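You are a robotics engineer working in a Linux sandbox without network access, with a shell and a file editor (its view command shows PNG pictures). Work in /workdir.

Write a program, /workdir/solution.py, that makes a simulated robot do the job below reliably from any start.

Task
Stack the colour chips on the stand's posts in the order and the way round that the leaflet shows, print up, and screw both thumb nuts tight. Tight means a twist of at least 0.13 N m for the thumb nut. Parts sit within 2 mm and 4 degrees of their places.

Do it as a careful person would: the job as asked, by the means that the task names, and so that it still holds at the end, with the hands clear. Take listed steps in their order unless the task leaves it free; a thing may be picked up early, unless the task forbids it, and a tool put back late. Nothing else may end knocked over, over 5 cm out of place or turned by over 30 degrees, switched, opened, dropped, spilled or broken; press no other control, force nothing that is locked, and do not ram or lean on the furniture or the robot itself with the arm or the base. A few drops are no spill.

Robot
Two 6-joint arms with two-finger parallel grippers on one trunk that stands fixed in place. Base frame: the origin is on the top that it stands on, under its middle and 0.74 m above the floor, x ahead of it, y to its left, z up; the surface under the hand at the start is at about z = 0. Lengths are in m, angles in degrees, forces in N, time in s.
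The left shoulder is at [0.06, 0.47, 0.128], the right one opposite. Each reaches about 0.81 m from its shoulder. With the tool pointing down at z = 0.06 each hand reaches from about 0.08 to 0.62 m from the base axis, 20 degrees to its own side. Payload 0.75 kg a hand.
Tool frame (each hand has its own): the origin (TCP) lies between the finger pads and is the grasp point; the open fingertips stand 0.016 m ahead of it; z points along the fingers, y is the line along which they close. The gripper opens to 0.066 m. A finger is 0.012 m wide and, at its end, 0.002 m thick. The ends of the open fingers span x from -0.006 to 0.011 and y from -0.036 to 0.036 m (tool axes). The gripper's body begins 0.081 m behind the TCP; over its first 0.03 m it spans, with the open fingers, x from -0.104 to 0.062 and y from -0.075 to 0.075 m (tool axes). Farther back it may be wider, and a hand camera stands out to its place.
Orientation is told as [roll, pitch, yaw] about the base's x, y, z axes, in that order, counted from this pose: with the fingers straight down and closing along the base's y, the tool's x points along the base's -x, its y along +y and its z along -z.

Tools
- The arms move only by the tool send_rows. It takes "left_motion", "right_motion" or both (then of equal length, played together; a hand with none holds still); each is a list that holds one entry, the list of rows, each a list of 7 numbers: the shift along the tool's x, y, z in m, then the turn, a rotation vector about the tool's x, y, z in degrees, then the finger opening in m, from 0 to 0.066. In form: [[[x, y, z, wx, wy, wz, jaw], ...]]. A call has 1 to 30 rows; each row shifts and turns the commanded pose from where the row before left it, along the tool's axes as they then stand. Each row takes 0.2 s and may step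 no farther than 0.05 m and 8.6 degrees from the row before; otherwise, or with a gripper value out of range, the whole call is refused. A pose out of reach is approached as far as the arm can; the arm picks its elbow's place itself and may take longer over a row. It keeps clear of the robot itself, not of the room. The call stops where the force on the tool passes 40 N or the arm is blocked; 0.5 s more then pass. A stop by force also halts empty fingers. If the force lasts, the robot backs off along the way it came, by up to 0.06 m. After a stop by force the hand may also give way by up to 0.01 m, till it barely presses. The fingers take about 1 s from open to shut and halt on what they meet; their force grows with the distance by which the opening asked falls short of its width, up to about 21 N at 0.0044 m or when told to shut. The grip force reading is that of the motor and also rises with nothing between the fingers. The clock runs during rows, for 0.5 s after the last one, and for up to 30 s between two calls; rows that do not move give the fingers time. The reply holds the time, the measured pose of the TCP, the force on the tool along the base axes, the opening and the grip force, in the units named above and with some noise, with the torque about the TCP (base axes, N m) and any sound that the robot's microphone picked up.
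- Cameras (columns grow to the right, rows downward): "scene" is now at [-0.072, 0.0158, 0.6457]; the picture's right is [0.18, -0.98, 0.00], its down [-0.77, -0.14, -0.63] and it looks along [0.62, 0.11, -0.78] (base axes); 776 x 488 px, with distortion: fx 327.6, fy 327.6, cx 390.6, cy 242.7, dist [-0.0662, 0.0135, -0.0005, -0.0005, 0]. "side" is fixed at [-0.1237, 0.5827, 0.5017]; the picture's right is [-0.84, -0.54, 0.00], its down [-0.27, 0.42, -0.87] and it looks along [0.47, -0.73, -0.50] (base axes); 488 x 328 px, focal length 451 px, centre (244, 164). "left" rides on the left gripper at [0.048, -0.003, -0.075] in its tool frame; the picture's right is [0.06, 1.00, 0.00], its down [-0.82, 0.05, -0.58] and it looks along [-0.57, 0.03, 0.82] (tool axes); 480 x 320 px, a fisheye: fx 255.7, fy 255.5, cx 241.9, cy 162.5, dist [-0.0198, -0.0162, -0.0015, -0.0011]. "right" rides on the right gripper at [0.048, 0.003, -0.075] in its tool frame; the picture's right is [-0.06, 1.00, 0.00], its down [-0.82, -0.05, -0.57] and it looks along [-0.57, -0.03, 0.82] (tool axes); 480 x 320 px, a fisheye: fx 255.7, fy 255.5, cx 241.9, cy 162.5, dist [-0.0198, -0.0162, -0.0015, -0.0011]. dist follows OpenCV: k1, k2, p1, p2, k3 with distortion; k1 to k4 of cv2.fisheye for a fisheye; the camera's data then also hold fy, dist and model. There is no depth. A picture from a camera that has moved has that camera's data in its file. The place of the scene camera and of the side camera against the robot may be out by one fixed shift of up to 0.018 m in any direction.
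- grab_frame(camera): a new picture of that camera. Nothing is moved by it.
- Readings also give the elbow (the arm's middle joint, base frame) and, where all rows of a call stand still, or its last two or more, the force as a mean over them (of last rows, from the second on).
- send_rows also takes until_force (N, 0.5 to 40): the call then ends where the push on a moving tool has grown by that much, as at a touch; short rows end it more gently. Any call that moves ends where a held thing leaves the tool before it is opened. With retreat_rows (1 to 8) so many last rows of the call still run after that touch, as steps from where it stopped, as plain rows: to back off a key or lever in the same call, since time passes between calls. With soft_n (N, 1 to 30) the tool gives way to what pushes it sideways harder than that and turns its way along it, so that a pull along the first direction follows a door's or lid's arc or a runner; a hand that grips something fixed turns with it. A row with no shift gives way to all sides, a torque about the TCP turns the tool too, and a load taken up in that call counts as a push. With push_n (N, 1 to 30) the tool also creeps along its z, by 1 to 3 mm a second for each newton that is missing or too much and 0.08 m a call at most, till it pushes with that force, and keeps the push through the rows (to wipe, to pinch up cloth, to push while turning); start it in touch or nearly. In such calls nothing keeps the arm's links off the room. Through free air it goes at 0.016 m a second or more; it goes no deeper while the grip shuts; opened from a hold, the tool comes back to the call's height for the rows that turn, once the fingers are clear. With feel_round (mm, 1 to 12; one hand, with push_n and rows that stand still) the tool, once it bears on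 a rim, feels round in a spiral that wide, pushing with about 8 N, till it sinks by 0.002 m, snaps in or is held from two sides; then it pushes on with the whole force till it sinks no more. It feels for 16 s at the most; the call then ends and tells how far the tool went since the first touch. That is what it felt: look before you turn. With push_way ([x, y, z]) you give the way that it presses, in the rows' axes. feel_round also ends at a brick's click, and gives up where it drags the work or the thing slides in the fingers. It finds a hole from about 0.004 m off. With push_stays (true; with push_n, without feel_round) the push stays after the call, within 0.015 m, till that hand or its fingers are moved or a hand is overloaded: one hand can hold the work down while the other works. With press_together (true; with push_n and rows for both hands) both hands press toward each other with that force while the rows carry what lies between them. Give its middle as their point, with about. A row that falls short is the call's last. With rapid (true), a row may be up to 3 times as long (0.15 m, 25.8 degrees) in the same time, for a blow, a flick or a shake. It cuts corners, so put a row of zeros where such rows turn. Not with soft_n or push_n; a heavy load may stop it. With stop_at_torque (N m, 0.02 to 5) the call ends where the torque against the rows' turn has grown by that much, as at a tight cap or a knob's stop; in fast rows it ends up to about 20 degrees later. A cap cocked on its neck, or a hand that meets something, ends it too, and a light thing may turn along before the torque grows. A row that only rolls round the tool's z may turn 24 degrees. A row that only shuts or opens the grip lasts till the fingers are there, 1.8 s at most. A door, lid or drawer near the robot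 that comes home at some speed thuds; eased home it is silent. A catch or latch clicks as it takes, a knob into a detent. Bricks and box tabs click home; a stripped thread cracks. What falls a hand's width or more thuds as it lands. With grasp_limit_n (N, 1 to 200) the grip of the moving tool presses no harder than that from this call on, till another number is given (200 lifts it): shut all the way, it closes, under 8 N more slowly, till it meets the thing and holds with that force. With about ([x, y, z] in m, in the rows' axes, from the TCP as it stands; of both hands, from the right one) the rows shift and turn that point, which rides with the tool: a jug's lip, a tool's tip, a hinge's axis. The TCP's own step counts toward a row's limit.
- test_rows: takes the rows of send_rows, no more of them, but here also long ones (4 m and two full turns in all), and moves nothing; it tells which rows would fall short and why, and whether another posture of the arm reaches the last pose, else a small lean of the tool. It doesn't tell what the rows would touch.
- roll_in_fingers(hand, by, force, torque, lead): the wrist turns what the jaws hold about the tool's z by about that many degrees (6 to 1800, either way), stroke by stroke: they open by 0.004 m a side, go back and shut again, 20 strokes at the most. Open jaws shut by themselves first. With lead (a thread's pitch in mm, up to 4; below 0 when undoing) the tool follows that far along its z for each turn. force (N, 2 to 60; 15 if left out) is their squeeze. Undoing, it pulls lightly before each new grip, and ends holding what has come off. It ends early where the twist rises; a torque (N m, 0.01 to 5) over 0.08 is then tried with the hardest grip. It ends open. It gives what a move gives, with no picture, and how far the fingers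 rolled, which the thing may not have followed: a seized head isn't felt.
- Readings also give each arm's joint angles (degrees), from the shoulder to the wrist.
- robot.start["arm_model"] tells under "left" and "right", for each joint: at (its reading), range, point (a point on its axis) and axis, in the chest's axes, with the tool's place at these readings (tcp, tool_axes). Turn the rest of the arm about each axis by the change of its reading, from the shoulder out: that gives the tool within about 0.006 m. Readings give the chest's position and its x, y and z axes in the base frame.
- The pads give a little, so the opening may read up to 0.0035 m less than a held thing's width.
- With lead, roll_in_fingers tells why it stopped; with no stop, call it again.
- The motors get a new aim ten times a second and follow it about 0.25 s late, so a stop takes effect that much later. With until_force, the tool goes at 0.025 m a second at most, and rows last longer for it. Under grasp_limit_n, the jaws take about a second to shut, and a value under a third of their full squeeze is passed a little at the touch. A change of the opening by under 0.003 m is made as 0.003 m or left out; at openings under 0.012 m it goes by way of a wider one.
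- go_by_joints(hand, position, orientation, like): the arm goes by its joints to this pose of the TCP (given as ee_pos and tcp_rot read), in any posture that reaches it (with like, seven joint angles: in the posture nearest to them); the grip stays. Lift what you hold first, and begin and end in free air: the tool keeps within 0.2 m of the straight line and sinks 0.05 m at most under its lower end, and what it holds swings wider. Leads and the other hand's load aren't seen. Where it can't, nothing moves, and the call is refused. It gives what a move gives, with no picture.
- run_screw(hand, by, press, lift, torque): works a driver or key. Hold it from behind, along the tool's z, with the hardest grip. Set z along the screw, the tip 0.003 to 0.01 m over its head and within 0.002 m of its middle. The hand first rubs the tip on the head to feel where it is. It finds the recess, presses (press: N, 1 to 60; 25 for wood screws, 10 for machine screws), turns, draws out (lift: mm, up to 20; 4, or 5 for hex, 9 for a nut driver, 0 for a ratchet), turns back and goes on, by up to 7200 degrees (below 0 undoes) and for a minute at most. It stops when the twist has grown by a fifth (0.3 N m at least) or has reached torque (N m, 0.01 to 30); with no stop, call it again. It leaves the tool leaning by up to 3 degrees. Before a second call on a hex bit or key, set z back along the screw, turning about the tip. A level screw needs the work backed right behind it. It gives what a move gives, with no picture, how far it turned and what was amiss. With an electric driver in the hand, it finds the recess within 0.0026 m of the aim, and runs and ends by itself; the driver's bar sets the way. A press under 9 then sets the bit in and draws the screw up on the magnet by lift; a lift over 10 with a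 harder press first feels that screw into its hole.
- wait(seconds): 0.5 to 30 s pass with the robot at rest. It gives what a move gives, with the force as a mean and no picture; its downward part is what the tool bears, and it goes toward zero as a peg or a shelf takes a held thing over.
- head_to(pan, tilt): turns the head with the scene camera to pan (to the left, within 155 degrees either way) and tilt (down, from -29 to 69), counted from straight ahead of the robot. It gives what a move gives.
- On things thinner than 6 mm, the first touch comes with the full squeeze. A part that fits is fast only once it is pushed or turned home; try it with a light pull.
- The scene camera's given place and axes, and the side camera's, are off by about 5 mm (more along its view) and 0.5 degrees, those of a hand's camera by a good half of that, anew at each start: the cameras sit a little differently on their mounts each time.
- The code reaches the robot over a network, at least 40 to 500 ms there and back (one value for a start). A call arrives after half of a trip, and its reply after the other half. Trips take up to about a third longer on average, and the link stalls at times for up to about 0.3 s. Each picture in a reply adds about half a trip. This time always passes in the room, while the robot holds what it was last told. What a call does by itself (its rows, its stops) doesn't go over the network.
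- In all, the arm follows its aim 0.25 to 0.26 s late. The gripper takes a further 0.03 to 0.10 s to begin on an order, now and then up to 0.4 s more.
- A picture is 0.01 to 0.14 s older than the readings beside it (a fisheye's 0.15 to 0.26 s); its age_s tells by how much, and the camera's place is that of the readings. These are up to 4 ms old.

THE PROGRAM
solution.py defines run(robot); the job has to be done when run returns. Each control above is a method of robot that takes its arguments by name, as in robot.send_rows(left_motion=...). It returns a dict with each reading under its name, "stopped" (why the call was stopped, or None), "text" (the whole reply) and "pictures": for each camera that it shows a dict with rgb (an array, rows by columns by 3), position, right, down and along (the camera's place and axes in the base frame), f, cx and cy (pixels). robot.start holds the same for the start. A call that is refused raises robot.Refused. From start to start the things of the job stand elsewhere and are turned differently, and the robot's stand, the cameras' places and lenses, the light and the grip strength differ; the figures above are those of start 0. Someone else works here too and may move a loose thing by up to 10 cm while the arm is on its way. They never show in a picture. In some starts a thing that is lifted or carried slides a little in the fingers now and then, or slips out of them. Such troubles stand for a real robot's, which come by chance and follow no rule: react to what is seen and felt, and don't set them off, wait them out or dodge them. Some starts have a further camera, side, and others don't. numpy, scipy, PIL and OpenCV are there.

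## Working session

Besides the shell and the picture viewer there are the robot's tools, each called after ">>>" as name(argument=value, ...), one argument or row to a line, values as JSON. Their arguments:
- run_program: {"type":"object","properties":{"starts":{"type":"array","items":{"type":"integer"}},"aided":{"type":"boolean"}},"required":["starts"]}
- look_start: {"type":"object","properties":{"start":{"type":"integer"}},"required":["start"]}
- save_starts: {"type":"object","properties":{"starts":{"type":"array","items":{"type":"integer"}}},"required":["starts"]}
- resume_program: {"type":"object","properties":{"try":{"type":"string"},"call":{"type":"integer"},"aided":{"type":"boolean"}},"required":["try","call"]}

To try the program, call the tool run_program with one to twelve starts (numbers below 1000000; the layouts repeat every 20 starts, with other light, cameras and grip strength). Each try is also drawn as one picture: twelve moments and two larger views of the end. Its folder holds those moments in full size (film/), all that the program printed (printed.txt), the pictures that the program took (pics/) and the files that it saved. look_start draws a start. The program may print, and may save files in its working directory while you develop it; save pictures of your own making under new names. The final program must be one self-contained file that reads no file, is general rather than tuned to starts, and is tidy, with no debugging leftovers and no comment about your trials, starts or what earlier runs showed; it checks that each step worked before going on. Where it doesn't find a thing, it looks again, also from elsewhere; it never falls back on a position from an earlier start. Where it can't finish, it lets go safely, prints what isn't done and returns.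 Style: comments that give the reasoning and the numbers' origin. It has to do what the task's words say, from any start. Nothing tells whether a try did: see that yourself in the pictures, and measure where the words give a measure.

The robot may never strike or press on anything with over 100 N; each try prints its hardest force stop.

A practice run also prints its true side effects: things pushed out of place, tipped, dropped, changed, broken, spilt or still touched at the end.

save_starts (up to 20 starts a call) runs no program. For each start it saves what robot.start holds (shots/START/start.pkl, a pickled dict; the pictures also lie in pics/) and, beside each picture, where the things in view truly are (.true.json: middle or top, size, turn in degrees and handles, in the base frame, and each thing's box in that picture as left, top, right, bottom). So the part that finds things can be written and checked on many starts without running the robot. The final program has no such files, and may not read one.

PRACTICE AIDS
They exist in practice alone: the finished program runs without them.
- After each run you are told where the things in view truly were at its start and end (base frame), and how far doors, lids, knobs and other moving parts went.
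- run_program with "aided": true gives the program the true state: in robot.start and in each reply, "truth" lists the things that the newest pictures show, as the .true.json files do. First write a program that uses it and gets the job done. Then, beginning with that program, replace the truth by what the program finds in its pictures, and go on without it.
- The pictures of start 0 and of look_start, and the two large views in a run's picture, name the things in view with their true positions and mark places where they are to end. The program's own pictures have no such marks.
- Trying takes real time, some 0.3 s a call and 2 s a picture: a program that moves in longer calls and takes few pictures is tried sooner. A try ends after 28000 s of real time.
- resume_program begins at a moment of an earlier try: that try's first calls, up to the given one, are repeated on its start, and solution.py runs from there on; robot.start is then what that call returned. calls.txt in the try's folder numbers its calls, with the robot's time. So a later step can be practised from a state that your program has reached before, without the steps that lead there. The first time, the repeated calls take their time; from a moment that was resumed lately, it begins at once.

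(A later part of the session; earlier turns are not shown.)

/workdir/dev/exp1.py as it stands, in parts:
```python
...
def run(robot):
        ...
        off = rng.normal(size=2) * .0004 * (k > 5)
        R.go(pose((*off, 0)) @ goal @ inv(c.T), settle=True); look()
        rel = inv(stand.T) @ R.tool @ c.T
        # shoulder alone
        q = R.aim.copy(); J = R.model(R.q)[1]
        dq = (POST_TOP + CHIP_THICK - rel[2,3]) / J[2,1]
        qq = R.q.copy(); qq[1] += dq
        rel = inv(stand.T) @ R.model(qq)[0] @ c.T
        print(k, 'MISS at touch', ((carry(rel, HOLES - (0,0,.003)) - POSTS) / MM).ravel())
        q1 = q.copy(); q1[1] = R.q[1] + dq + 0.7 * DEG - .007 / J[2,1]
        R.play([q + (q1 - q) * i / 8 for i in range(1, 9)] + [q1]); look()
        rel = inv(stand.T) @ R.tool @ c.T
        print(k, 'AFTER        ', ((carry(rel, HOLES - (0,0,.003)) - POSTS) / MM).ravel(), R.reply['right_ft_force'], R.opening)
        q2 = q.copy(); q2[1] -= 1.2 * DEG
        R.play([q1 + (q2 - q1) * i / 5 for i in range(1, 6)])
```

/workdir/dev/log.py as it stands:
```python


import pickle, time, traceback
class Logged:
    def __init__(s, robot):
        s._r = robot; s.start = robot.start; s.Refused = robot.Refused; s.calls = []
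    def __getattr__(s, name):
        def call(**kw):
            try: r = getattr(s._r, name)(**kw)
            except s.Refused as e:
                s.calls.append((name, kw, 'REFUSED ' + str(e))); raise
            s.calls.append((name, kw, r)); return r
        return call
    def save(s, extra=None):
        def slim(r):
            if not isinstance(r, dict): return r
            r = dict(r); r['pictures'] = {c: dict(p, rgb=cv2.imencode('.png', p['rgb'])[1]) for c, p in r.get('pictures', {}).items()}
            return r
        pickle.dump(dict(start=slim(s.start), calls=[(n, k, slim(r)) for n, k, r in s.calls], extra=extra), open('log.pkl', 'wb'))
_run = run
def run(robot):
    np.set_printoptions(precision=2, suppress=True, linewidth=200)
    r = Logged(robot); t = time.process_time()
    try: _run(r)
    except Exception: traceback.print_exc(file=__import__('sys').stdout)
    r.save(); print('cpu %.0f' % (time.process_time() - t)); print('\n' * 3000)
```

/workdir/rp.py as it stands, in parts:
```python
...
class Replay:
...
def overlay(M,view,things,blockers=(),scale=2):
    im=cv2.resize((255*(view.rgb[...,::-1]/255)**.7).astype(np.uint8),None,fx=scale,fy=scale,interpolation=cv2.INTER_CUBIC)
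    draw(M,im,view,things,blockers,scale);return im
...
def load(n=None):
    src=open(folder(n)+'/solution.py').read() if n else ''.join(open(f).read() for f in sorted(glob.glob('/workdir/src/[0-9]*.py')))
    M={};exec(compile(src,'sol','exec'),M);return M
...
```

View /workdir/v/a.png

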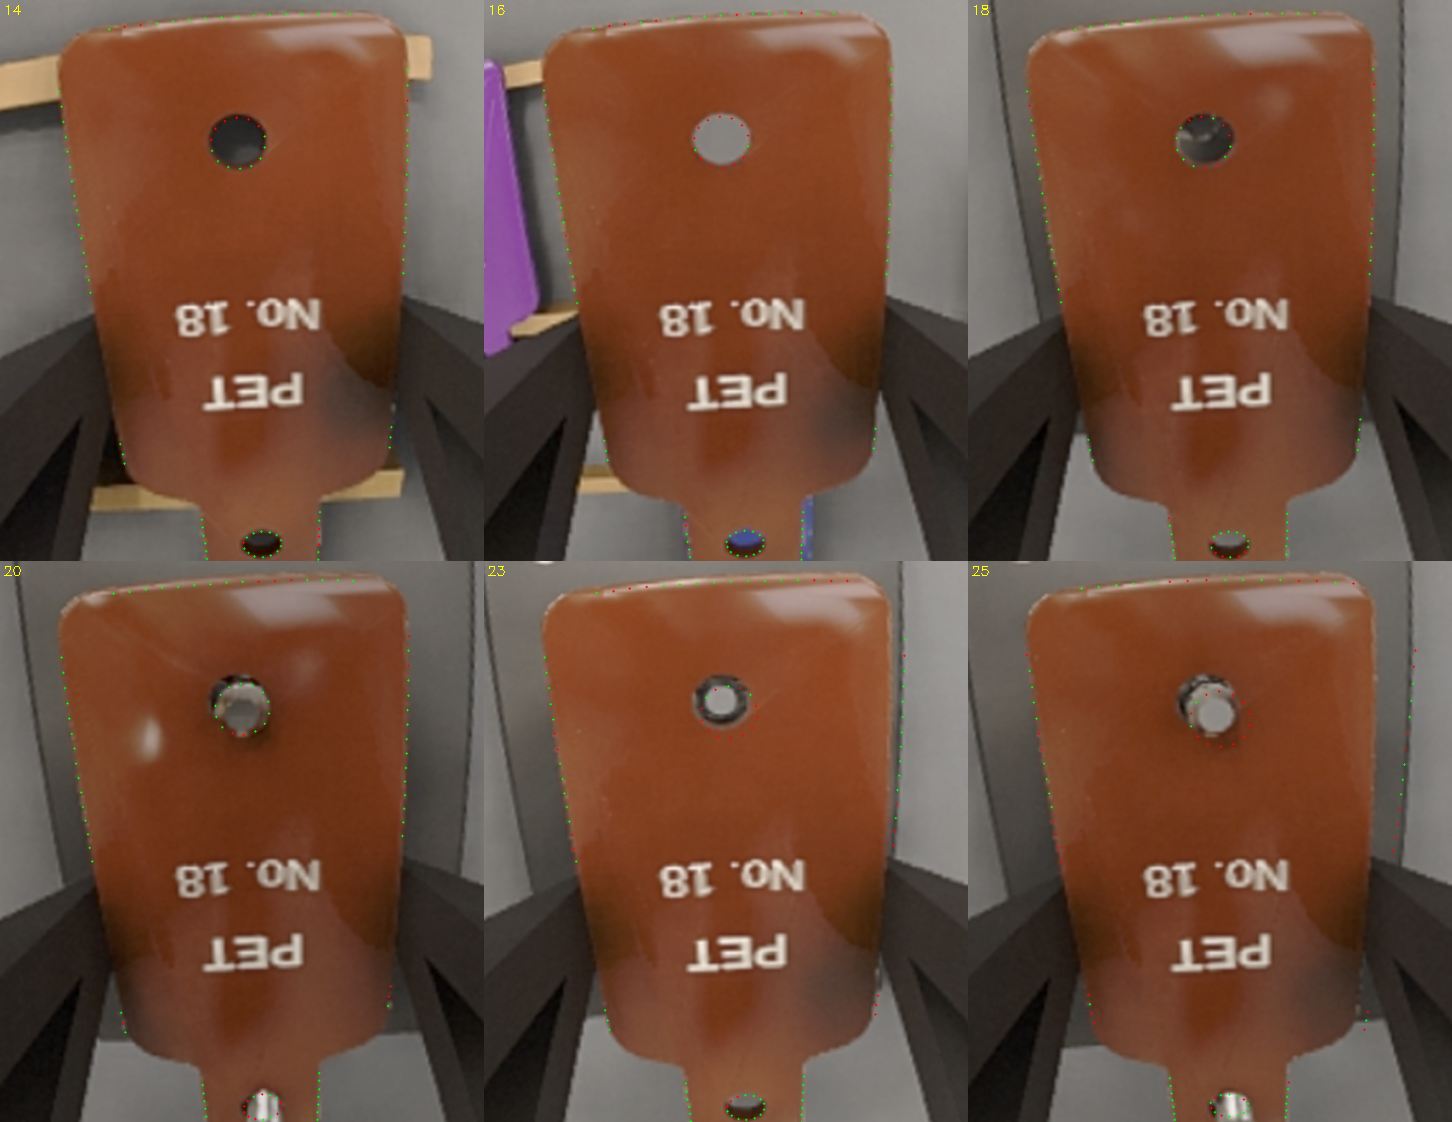

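```bash
cd /workdir
cat > t4.py <<'EOF'
from rp import *
import io,contextlib,re
M=load(6);r=Replay(6)
f0=M['fit'];T=[]
def fit(view,things,*a,**k):
    if len(things)==1:
        if T: things[0].T=T[0]
        things[0].doubt=M['spread'](.5,.5,.5,.3,.3,.5)
        o=f0(view,things,None,(2.5,1.5,1.5))
        if not T: T.append(things[0].T)
        return o
    return f0(view,things,*a,**k)
M['fit']=fit;s=io.StringIO()
try:
    with contextlib.redirect_stdout(s): M['_run'](r)
except End: pass
L=s.getvalue().split('\n')
for i,l in enumerate(L):
    if 'MISS' in l: print(l.replace('MISS at touch',''),'->',L[i+3].split('AFTER')[1].strip()[:-6],L[i+1].strip()[:-4])
EOF
python3 t4.py
```

```text
0  [-0.01  0.39  0.31 -0.01  0.58 -0.31] -> [ -0.91  -0.59  -8.66  -0.93  -0.57 -10.02] [-2.3, -2.4, 2.4] held [-2.27 -0.14 -8.78 -0.28 -0.19  0.23] 0.79
1  [-1.56 -0.43  0.24 -1.57 -0.06 -0.28] -> [-0.97 -0.43 -8.14 -0.98 -0.4  -9.29] [1.3, 2.1, 3.5] held [-2.2  -0.16 -8.79 -0.29  0.07  0.18] 0.74
2  [-0.49 -2.03 -2.86 -0.83  0.4   3.48] -> [-0.9  -0.7  -8.75 -1.18  1.07 -2.78] [-4.2, -6.7, 2.1] held [-2.47 -0.01 -8.29 -0.33  0.43  0.48] 0.63
3  [ 0.46  0.61 -1.4   0.38 -0.23  1.76] -> [-0.81  0.92 -7.87 -0.85  0.02 -5.86] [0.0, -1.1, 3.1] held [-2.18 -0.04 -8.29 -0.33  1.16  0.15] 0.72
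4  [-1.66 -1.29 -0.49 -1.67 -0.98  0.61] -> [ -1.17  -0.65 -12.1   -1.17  -0.48 -11.88] [-4.6, -6.5, 0.5] held [-2.41 -0.12 -8.65 -0.26  0.67  0.41] 0.68
5  [-1.56 -0.75 -0.61 -1.58 -0.3   0.74] -> [ -1.    -0.51 -10.18  -1.01  -0.41  -9.63] [-2.1, -4.2, 2.1] held [-2.16 -0.13 -8.55 -0.31  0.61  0.43] 0.71
6  [-2.16 -0.5  -0.56 -2.17  0.11  0.7 ] -> [ -0.95  -0.49 -11.35  -0.98  -0.03  -9.5 ] [-0.9, -1.9, 2.7] held [-2.12 -0.03 -7.99 -0.29  0.03  0.82] 0.65
7  [-1.06 -0.72 -0.79 -1.08 -0.22  0.99] -> [-0.91 -0.34 -9.04 -0.92 -0.21 -7.96] [-4.2, -7.0, 1.1] held [-2.08 -0.27 -9.12 -0.36  0.69  0.52] 0.75
8  [-0.6  -2.78 -2.26 -0.79 -1.39  2.74] -> [ -1.06  -0.7  -16.18  -1.22   0.11 -11.68] [-4.4, -5.9, 0.6] held [-2.4  -0.18 -7.47 -0.31  0.42  0.26] 0.62
9  [ 0.16 -1.83 -3.   -0.17 -0.79  3.67] -> [ -0.86  -0.53 -12.55  -1.14   0.69  -6.52] [-4.6, -7.0, 0.8] held [-2.32  0.32 -8.75 -0.26  0.22  0.21] 0.36
10  [-0.64  0.57 -1.09 -0.69 -0.72  1.32] -> [ -0.63  -0.08 -11.73  -0.65  -0.05 -10.26] [-1.0, -2.0, 2.3] held [-1.81  0.11 -8.08 -0.25  0.29  0.89] 0.39
11  [ 1.21 -2.39 -3.34  0.78 -0.57  4.09] -> [ 2.35 -1.16 -3.84  1.86  0.34  4.17] [-6.8, -9.5, 11.9] held [-2.03 -0.13 -8.64 -0.26  0.1   0.06] 0.34
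12  [-0.99  0.27 -1.55 -1.08 -0.52  1.87] -> [ -1.23  -0.71 -10.56  -1.28  -0.13  -8.28] [-3.9, -5.7, 0.6] held [-2.23  0.   -7.83 -0.36  0.72  0.95] 0.58
13  [ 0.94  2.42 -3.25  0.49 -0.25  4.05] -> [  0.7    1.94 -13.17   0.36  -1.05  -7.01] [-1.5, 0.9, 3.0] held [-1.61  0.16 -8.99 -0.24  0.33 -0.85] 0.44
14  [ 0.26 -0.47  0.31  0.23  1.47 -0.25] -> [ -0.33  -0.06  -9.53  -0.35   0.98 -10.79] [-3.0, -3.7, 1.9] held [-1.84 -0.1  -7.81 -0.34  0.09  0.17] 0.70
15  [ 0.65 -2.02  5.88 -0.57 -0.3  -6.85] -> [ -0.08  -0.21  -7.18  -1.48  -0.2  -20.94] [-2.1, -1.3, 2.4] held [-1.64 -0.31 -9.48 -0.34 -0.33 -0.24] 0.47
16  [ 0.57 -2.14  1.14  0.53 -1.95 -1.22] -> [ -0.69  -0.84  -8.72  -0.78  -0.8  -12.34] [-3.4, -4.8, 2.1] held [-2.08 -0.28 -8.15 -0.26  0.35  0.38] 0.56
17  [ 0.8  -0.43  0.62  0.79 -0.35 -0.72] -> [ -0.41  -0.38  -9.31  -0.43  -0.4  -11.2 ] [0.5, 1.7, 4.6] held [-1.78 -0.26 -7.72 -0.32  0.15  0.41] 0.69
18  [ 1.42  2.77 -2.14  1.2   0.19  2.69] -> [ -0.34   1.49 -15.94  -0.47  -0.23 -12.12] [-5.3, -6.7, 0.0] held [-1.7   0.18 -9.15 -0.26  0.22  0.03] 0.51
19  [ 0.42 -1.62  0.82  0.4  -1.95 -0.96] -> [ -0.58  -0.66 -12.93  -0.64  -0.5  -15.85] [-1.6, -1.1, 1.9] held [-1.71 -0.17 -7.61 -0.35  0.34  0.85] 0.66
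20  [ 0.75 -4.51 -2.61  0.47 -2.56  3.18] -> [ 0.87 -3.47 -4.67  0.61 -2.09  1.02] [-6.9, -11.2, 15.5] held [-2.13  0.31 -9.22 -0.26  0.25 -0.24] 0.50
21  [ 1.24 -0.72 -0.33  1.21 -2.23  0.49] -> [-0.55  0.09 -9.8  -0.56 -0.58 -9.46] [0.0, 0.2, 3.2] held [-1.68  0.09 -7.55 -0.26  0.01  0.39] 0.59
22  [ 0.27 -0.33 -0.36  0.26 -0.37  0.44] -> [ -0.57  -0.71 -14.35  -0.57  -0.63 -14.84] [-4.1, -7.3, -0.1] held [-1.57 -0.12 -7.71 -0.34  0.16  0.72] 0.56
23  [-0.44  0.66  0.21 -0.44  0.52 -0.23] -> [ -0.46  -0.53 -13.36  -0.47  -0.38 -14.59] [-1.5, -2.5, 2.4] held [-1.49 -0.18 -7.48 -0.33  0.04  0.78] 0.53
24  [ 0.25  0.92  0.23  0.24  1.81 -0.18] -> [ -0.47  -0.17 -12.58  -0.49   0.73 -14.01] [-1.1, -1.6, 3.6] held [-1.46 -0.18 -7.81 -0.37  0.19  0.81] 0.58
25  [ 0.87 -1.71 -1.12  0.82 -1.07  1.36] -> [ -0.45  -0.01 -14.1   -0.46  -0.04 -12.67] [-1.1, -0.7, 2.9] held [-1.55  0.18 -7.97 -0.25  0.1   0.08] 0.47
26  [ 0.98  0.4  -1.37  0.91  0.41  1.65] -> [ -0.5    0.29 -16.04  -0.53  -0.43 -14.17] [-3.4, -5.5, 0.9] held [-1.62  0.23 -8.34 -0.29 -0.04 -0.05] 0.48
27  [ 1.66  1.6  -0.97  1.62  1.34  1.23] -> [ -0.06   0.53 -14.65  -0.07   0.27 -13.74] [-0.8, -1.7, 3.0] held [-1.41  0.09 -8.76 -0.28  0.21  0.2 ] 0.49
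28  [ 0.81  0.29 -2.7   0.54  0.95  3.27] -> [ 1.51  1.41 -4.89  1.27  1.79  0.85] [-6.8, -11.9, 16.8] held [-2.46  0.27 -8.16 -0.32 -0.08 -0.33] 0.58
29  [ 1.14 -0.63 -2.48  0.92 -0.55  2.99] -> [ -0.41  -0.93 -22.78  -0.54  -0.38 -18.49] [-6.0, -7.2, -0.4] held [-1.66 -0.08 -8.65 -0.29 -0.05  0.28] 0.41
```

```bash
cd /workdir && ls && cat build.sh && wc -l src/* dev/*
```

```text
__pycache__
ba.pkl
ba.py
base.py
build.sh
dev
fing.py
geo.py
kin.py
kin2.py
mont.py
pics
rp.py
runs
shots
solution.py
src
start0
t1.py
t2.py
t3.py
t4.py
v
#!/bin/bash
# ./build.sh            final program;  ./build.sh log  final + logging;  ./build.sh exp1 log  experiment
cd /workdir; cat src/[0-9]*.py > solution.py
for d in "$@"; do cat dev/$d.py >> solution.py; done
python3 -m py_compile solution.py
  185 src/1_geometry.py
  196 src/2_view.py
  239 src/4_arm.py
   52 dev/exp1.py
   26 dev/log.py
  698 total
```

```bash
cd /workdir && cat src/1_geometry.py src/2_view.py
```

```text
import cv2
import numpy as np
from scipy.optimize import linear_sum_assignment
from scipy.spatial.transform import Rotation

MM = 0.001
DEG = np.pi / 180


# ---------------------------------------------------------------- poses (4 x 4)

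def pose(shift=(0, 0, 0), turn=(0, 0, 0)):
    T = np.eye(4)
    T[:3, :3] = cv2.Rodrigues(np.array(turn, float))[0]
    T[:3, 3] = shift
    return T


def inv(T):
    return np.linalg.inv(T)


def carry(T, points):
    return np.asarray(points, float) @ T[:3, :3].T + T[:3, 3]


def nudged(T, d):
    """T shifted by d[:3] and turned about its own origin by d[3:], both in the outer axes."""
    out = pose(T[:3, 3] + d[:3], d[3:])
    out[:3, :3] = out[:3, :3] @ T[:3, :3]
    return out


def gap(T, goal):
    """The d for which nudged(T, d) is goal."""
    turn = Rotation.from_matrix(goal[:3, :3] @ T[:3, :3].T).as_rotvec()
    return np.r_[goal[:3, 3] - T[:3, 3], turn]


def raised(T, dz):
    return pose((0, 0, dz)) @ T


def at_height(T, z):
    return raised(T, z - T[2, 3])


def flat(x, y, z, yaw=0.0):
    return pose((x, y, z), (0, 0, yaw))


def yaw_of(T):
    return np.arctan2(T[1, 0], T[0, 0])


def tilt_of(T):
    return np.arccos(np.clip(T[2, 2], -1, 1))


def spread(x, y, z, roll, pitch, yaw):
    """Covariance of a pose from its standard deviations in mm and degrees."""
    return np.diag(np.r_[np.array([x, y, z]) * MM, np.array([roll, pitch, yaw]) * DEG] ** 2 + 1e-12)


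FINGERS_DOWN = np.diag([-1.0, 1.0, -1.0, 1.0])


# ---------------------------------------------------------------- shapes of the kit
# Dimensions in mm, by photogrammetry of the parts. A chip's x points to its neck, the
# stand's x to the narrow end of its pedestal, and the board's x away from the robot.

class Shape:
    """Upright prisms: points on their rims to look for, and boxes that hide other things.

    A rim point holds x, y, its outward normal and two heights: that of the sharpest edge
    when the side wall faces the camera, and when it faces away."""

    def __init__(self):
        self.rim = np.zeros((0, 6))
        self.boxes = []

    def points(self, xy, normal, z):
        z = np.broadcast_to(z, (len(xy), 2))
        self.rim = np.vstack([self.rim, np.c_[xy * MM, normal, z * MM]])

    def line(self, a, b, z, step=2.0):
        """An edge from a to b, with the material on its left, and its mirror image in y."""
        a, b = np.array(a, float), np.array(b, float)
        length = np.linalg.norm(b - a)
        n = max(2, round(length / step))
        xy = a + (np.arange(n)[:, None] + 0.5) / n * (b - a)
        normal = np.tile([b[1] - a[1], a[0] - b[0]], (n, 1)) / length
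        for side in (1, -1):
            self.points(xy * (1, side), normal * (1, side), z)

    def circle(self, x, radius, z, n, hole=False):
        angle = np.arange(n) * 2 * np.pi / n
        out = np.c_[np.cos(angle), np.sin(angle)]
        self.points(out * radius + (x, 0), -out if hole else out, z)

    def box(self, x, y, z):
        self.boxes.append(np.sort([x, y, z]).T * MM)


CHIP_WIDTH, CHIP_THICK = 42 * MM, 3 * MM
HOLES = np.array([[-31, 0, 0], [37, 0, 0]]) * MM         # a chip's origin is on its top face
POSTS = np.array([[-27, 0, 74], [41, 0, 74]]) * MM       # tips; heights count from the table
SEAT_X = POSTS[0, 0] - HOLES[0, 0]                       # a stacked chip's middle on the stand
POST_TOP, PEDESTAL_TOP, RAIL_TOP, BOARD_TOP = 74 * MM, 30 * MM, 16 * MM, 8 * MM
BOARD_HALF = np.array([140, 335]) * MM
NUT_RADIUS, NUT_HEIGHT = 13 * MM, 14 * MM
RACK_ROWS, RACK_COLUMNS = (-65, 63), (112, 186, 260)     # places on the rails, on either side
CHIP_HALF_OUTLINE = [(-47, 16), (-45.5, 19.5), (-42, 21), (19.5, 21), (22, 19.5), (24, 17),
                     (27, 10), (47, 10)]


def chip_shape():
    s = Shape()
    s.line((-47, 15), (-47, 0), 0)
    s.line((18, 21), (-41, 21), 0)
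    s.line((45, 10), (29, 10), 0)
    s.line((47, 0), (47, 7.5), 0, 1.5)
    for hole in HOLES:
        s.circle(hole[0] / MM, 3.3, 0, 14, hole=True)
    s.box((-47, 27), (-21, 21), (-3, 0))
    s.box((27, 47), (-10, 10), (-3, 0))
    return s


def stand_shape():
    # The edges are bevelled, so they show about a millimetre inside the faces' heights.
    s = Shape()
    for a, b in (((-65, 41), (-65, 0)), ((61, 44.93), (-61, 44.93)), ((65, 0), (65, 41))):
        s.line(a, b, (9.0, 18.64))
    for a, b in (((-38.8, 13), (-38.8, 0)), ((21, 14.8), (-37, 14.8)), ((23, 10), (23, 14)),
                 ((47.5, 8), (25, 8)), ((49.1, 0), (49.1, 7))):
        s.line(a, b, 29.35)
    s.box((-65, 65), (-45, 45), (8, 20))
    s.box((-39, 23), (-15, 15), (20, 30))
    s.box((23, 49), (-8, 8), (20, 30))
    for post in POSTS / MM:
        s.box((post[0] - 3, post[0] + 3), (-3, 3), (30, 74))
    return s


def board_shape():
    s = Shape()
    x, y = 139.85, 334.8
    for a, b in (((-x, 330), (-x, 0)), ((136, y), (-136, y)), ((x, 0), (x, 330))):
        s.line(a, b, (0.7, 7.3), 7)
    for rail in (row + dx for row in RACK_ROWS for dx in (-41, 27.95)):
        s.line((rail - 3, 283), (rail - 3, 89), 15.7, 4)
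        s.line((rail + 3, 89), (rail + 3, 283), 15.7, 4)
        s.line((rail - 2, 87), (rail + 2, 87), 15.7, 1)
        s.line((rail + 2, 285), (rail - 2, 285), 15.7, 1)
        for side in (1, -1):
            s.box((rail - 3, rail + 3), (87 * side, 285 * side), (8, 16))
    return s


def nut_shape():
    s = Shape()
    s.box((-13, 13), (-13, 13), (-7, 7))                 # a nut's origin is its middle
    return s


CHIP, STAND, BOARD, NUT = chip_shape(), stand_shape(), board_shape(), nut_shape()

# Edges of one finger in tool axes, y counted outward from its gripping face: the inner
# side, the tip and the outer side. They were triangulated from the hand cameras.
FINGER_EDGES = np.array([[[-20.5, 4.8, -44], [-1, 0, 15.9]], [[0.4, 0, 15.9], [4.5, 0, 16]],
                         [[8, 0.9, 16], [19.6, 9, -48.2]]]) * MM
FINGER_OUTLINE = np.array([[-30, 6, -70], [-20.5, 4.8, -44], [-1, 0, 16], [6, 0, 16], [8, 1, 16],
                           [16, 6.5, -28], [26, 8, -42], [26, 32, -42], [26, 90, -42],
                           [-30, 90, -70]]) * MM
PAD_X, TIP_Z = 2.4 * MM, 16 * MM                         # middle of a fingertip
WIDE_OPEN = 0.066


class Thing:
    def __init__(self, name, shape, T, doubt=None):
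        self.name, self.shape, self.T = name, shape, T
        self.doubt = doubt        # covariance of T; None holds the thing fixed in a fit
        self.seen = 0             # rim points that were in view in the last fit
        self.match = 0.0          # share of them that lay on an edge of the picture


# ---------------------------------------------------------------- pictures

class View:
    """A picture, its lens, and the camera's pose T in the frame that the caller works in."""

    def __init__(self, picture):
        self.rgb = np.asarray(picture["rgb"]).astype(np.float32)
        axes = np.column_stack([picture["right"], picture["down"], picture["along"]])
        self.told = pose(picture["position"], Rotation.from_matrix(axes).as_rotvec())
        self.T = self.told
        self.focal = np.array([picture["f"], picture.get("fy", picture["f"])])
        self.centre = np.array([picture["cx"], picture["cy"]])
        self.k = np.array(picture.get("dist", np.zeros(5)))
        self.fisheye = picture.get("model") == "fisheye"
        self.hidden = np.ones(self.rgb.shape[:2], np.uint8)
        self.hidden[4:-4, 4:-4] = 0
        if self.fisheye:          # the image circle ends about one focal length from the centre
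            rows, columns = np.indices(self.hidden.shape)
            self.hidden[np.hypot(columns - self.centre[0], rows - self.centre[1]) > self.focal[0]] = 1

    def lens(self, Q):
        """Pixels of points that are given in the camera's axes."""
        k = self.k
        if self.fisheye:
            r = np.hypot(Q[..., 0], Q[..., 1]) + 1e-12
            t = np.minimum(np.arctan2(r, Q[..., 2]), 1.45)
            bent = t * np.polyval([k[3], k[2], k[1], k[0], 1], t * t)
            return Q[..., :2] * (bent / r)[..., None] * self.focal + self.centre
        depth = np.maximum(Q[..., 2], 0.05)
        x, y = Q[..., 0] / depth, Q[..., 1] / depth
        r2 = x * x + y * y
        gain = np.polyval([k[4], k[1], k[0], 1], r2)
        bent = [x * gain + 2 * k[2] * x * y + k[3] * (r2 + 2 * x * x),
                y * gain + k[2] * (r2 + 2 * y * y) + 2 * k[3] * x * y]
        return np.stack(bent, -1) * self.focal + self.centre

    def project(self, X):
        return self.lens((X - self.T[:3, 3]) @ self.T[:3, :3])

    def across(self, X, tangent):
        """Pixels of edge points and the unit vectors across the edge there."""
        uv = self.project(X)
        along = self.project(X + 1e-4 * tangent) - uv
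        along /= np.linalg.norm(along, axis=1, keepdims=True) + 1e-12
        return uv, np.c_[-along[:, 1], along[:, 0]]

    def sample(self, uv, image=None):
        uv = np.clip(uv, -10, 10000).astype(np.float32)
        return cv2.remap(self.rgb if image is None else image, uv[..., 0], uv[..., 1],
                         cv2.INTER_CUBIC, borderMode=cv2.BORDER_REPLICATE)

    def index(self, uv):
        rows, columns = self.hidden.shape
        return (np.clip(uv[..., 1] + 0.5, 0, rows - 1).astype(int),
                np.clip(uv[..., 0] + 0.5, 0, columns - 1).astype(int))

    def shows(self, uv):
        return self.hidden[self.index(uv)] == 0

    def hide(self, outline, margin=5):
        """Mark what lies inside a polygon in space as not to be looked at."""
        share = np.linspace(0, 1, 8)[:, None]
        X = np.vstack([a + share * (b - a) for a, b in zip(outline, np.roll(outline, -1, 0))])
        uv = np.clip(self.project(X), -5000, 5000).round().astype(np.int32)
        cv2.fillPoly(self.hidden, [uv], 1)
        cv2.polylines(self.hidden, [uv], True, 1, 2 * margin)

    def nearest_edge(self, uv, normal, reach, image=None):
        """Offset along each normal (px) of the strongest near edge, and its strength."""
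        steps = np.arange(-reach - 1, reach + 1.01, 0.25)
        strip = np.atleast_3d(self.sample(uv[:, None] + steps[:, None] * normal[:, None], image))
        slope = np.linalg.norm(strip[:, 4:] - strip[:, :-4], axis=2)
        before, here, after, steps = slope[:, :-4], slope[:, 2:-2], slope[:, 4:], steps[4:-4]
        peak = (here >= slope[:, 1:-3]) & (here >= slope[:, 3:-1]) & (here > np.maximum(before, after))
        best = np.argmax(here * peak * np.exp(-0.6 * (steps / reach) ** 2), axis=1)
        a, b, c, found = (x[np.arange(len(uv)), best] for x in (before, here, after, peak))
        return steps[best] + np.clip(0.25 * (a - c) / (a - 2 * b + c - 1e-6), -0.3, 0.3), b * found


def rim_points(thing, eye):
    """A thing's rim points as they show from the point eye, and their tangents."""
    rim = thing.shape.rim
    facing = np.sum((carry(inv(thing.T), eye)[:2] - rim[:, :2]) * rim[:, 2:4], axis=1) > 0
    points = np.c_[rim[:, :2], np.where(facing, rim[:, 4], rim[:, 5])]
    tangents = np.c_[-rim[:, 3], rim[:, 2], np.zeros(len(rim))]
    return carry(thing.T, points), tangents @ thing.T[:3, :3].T


def unblocked(X, eye, things, owner=None):
    """Which of the points X no thing's box hides from eye, with 1.5 mm to spare."""
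    clear = np.ones(len(X), bool)
    spare = np.array([1.5, 1.5, 0]) * MM
    for number, thing in enumerate(things):
        back = inv(thing.T)
        start = carry(back, X)
        way = carry(back, eye) - start + 1e-12
        for low, high in thing.shape.boxes:
            a, b = (low - spare - start) / way, (high + spare - start) / way
            enter, leave = np.minimum(a, b).max(axis=1), np.maximum(a, b).min(axis=1)
            hit = (leave > enter) & (leave > 0.002)
            if owner is not None:                    # a rim lies on its own box
                hit &= (owner != number) | (enter > 0)
            clear &= ~hit
    return clear


def visible_rims(view, things, blockers=()):
    eye = view.T[:3, 3]
    rims = [rim_points(thing, eye) for thing in things]
    X, tangent = (np.vstack(part) for part in zip(*rims))
    owner = np.repeat(np.arange(len(things)), [len(rim[0]) for rim in rims])
    uv, normal = view.across(X, tangent)
    keep = np.flatnonzero(view.shows(uv))
    keep = keep[unblocked(X[keep], eye, list(things) + list(blockers), owner[keep])]
    return X[keep], uv[keep], normal[keep], owner[keep]


def pose_slopes(view, X, normal, origin):
    """How far (px) each edge point moves across its edge when nudged about origin."""
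    uv = view.project(X)
    G = np.column_stack([np.sum((view.project(X + step) - uv) * normal, axis=1)
                         for step in 1e-6 * np.eye(3)]) / 1e-6
    return np.c_[G, np.cross(X - origin, G)]


EDGE_STRENGTH = 9.0     # grey levels a pixel: above the cameras' grain
EDGE_NOISE = 0.5        # px; single edges are better, but neighbours share their errors


def fit(view, things, view_doubt=None, reaches=(6, 4, 2.5, 1.5, 1.5), blockers=()):
    """Move the camera and the things, as far as their doubts allow, till their rims lie on
    the picture's edges. Returns the covariances that remain, the camera's first."""
    bodies = [view] + list(things)
    doubts = [view_doubt] + [thing.doubt for thing in things]
    free = [i for i, doubt in enumerate(doubts) if doubt is not None]
    before = [body.T for body in bodies]
    prior = np.zeros((6 * len(free),) * 2)
    for j, i in enumerate(free):
        prior[6 * j:6 * j + 6, 6 * j:6 * j + 6] = inv(doubts[i])
    information = prior
    for thing in things:
        thing.seen, thing.match = 0, 0.0
    for reach in reaches:
        X, uv, normal, owner = visible_rims(view, things, blockers)
        if len(X) < 10:
            break
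        offset, strength = view.nearest_edge(uv, normal, reach)
        J = np.zeros((len(X), len(prior)))
        for j, i in enumerate(free):
            mine = owner == i - 1 if i else slice(None)
            slopes = pose_slopes(view, X[mine], normal[mine], bodies[i].T[:3, 3])
            J[mine, 6 * j:6 * j + 6] = slopes if i else -slopes
        trust = (strength > EDGE_STRENGTH) * np.minimum(strength / (4 * EDGE_STRENGTH), 1)
        back = np.concatenate([gap(bodies[i].T, before[i]) for i in free])
        step = np.zeros(len(prior))
        for width in reach / np.array([1.5, 2.5, 4, 4, 4]):      # Cauchy weights, ever stricter
            weight = trust / (1 + ((offset - J @ step) / width) ** 2) / EDGE_NOISE ** 2
            information = (J.T * weight) @ J + prior
            step = np.linalg.solve(information, (J.T * weight) @ offset + prior @ back)
        for j, i in enumerate(free):
            bodies[i].T = nudged(bodies[i].T, step[6 * j:6 * j + 6])
        on_edge = (strength > EDGE_STRENGTH) & (np.abs(offset - J @ step) < 0.7)
        for number, thing in enumerate(things):
            thing.seen = int(np.sum(owner == number))
            thing.match = np.sum(on_edge[owner == number]) / max(thing.seen, 1)
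    left = inv(information)
    for j, i in enumerate(free):
        doubts[i] = left[6 * j:6 * j + 6, 6 * j:6 * j + 6]
    return doubts


def overall_match(things):
    return sum(t.match * t.seen for t in things) / max(sum(t.seen for t in things), 1)


def swing_onto(view, things, span, blockers=()):
    """First guesses for a fit: the camera turned, within span, so that most rims meet edges."""
    X, _, normal, _ = visible_rims(view, things, blockers)
    stride = len(X) // 300 + 1
    X, normal = X[::stride], normal[::stride]
    soft = cv2.GaussianBlur(view.rgb, (0, 0), 2.5)
    gx, gy = cv2.Sobel(soft, -1, 1, 0) / 8, cv2.Sobel(soft, -1, 0, 1) / 8
    angles = np.arange(-span, span + 1e-6, DEG)
    turns = np.stack(np.meshgrid(angles, angles, angles[::2]), -1).reshape(-1, 3)
    axes = view.T[:3, :3] @ Rotation.from_rotvec(turns).as_matrix()
    at = view.index(view.lens((X - view.T[:3, 3]) @ axes))
    slope = np.linalg.norm(gx[at] * normal[:, :1] + gy[at] * normal[:, 1:], axis=2)
    score = (np.minimum(slope, 10) * (view.hidden[at] == 0)).sum(axis=1)
    guesses = []
    for _ in range(3):
        best = turns[np.argmax(score)]
        guesses.append(view.T @ pose(turn=best))
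        score[np.linalg.norm(turns - best, axis=1) < 2.5 * DEG] = 0
    return guesses
```

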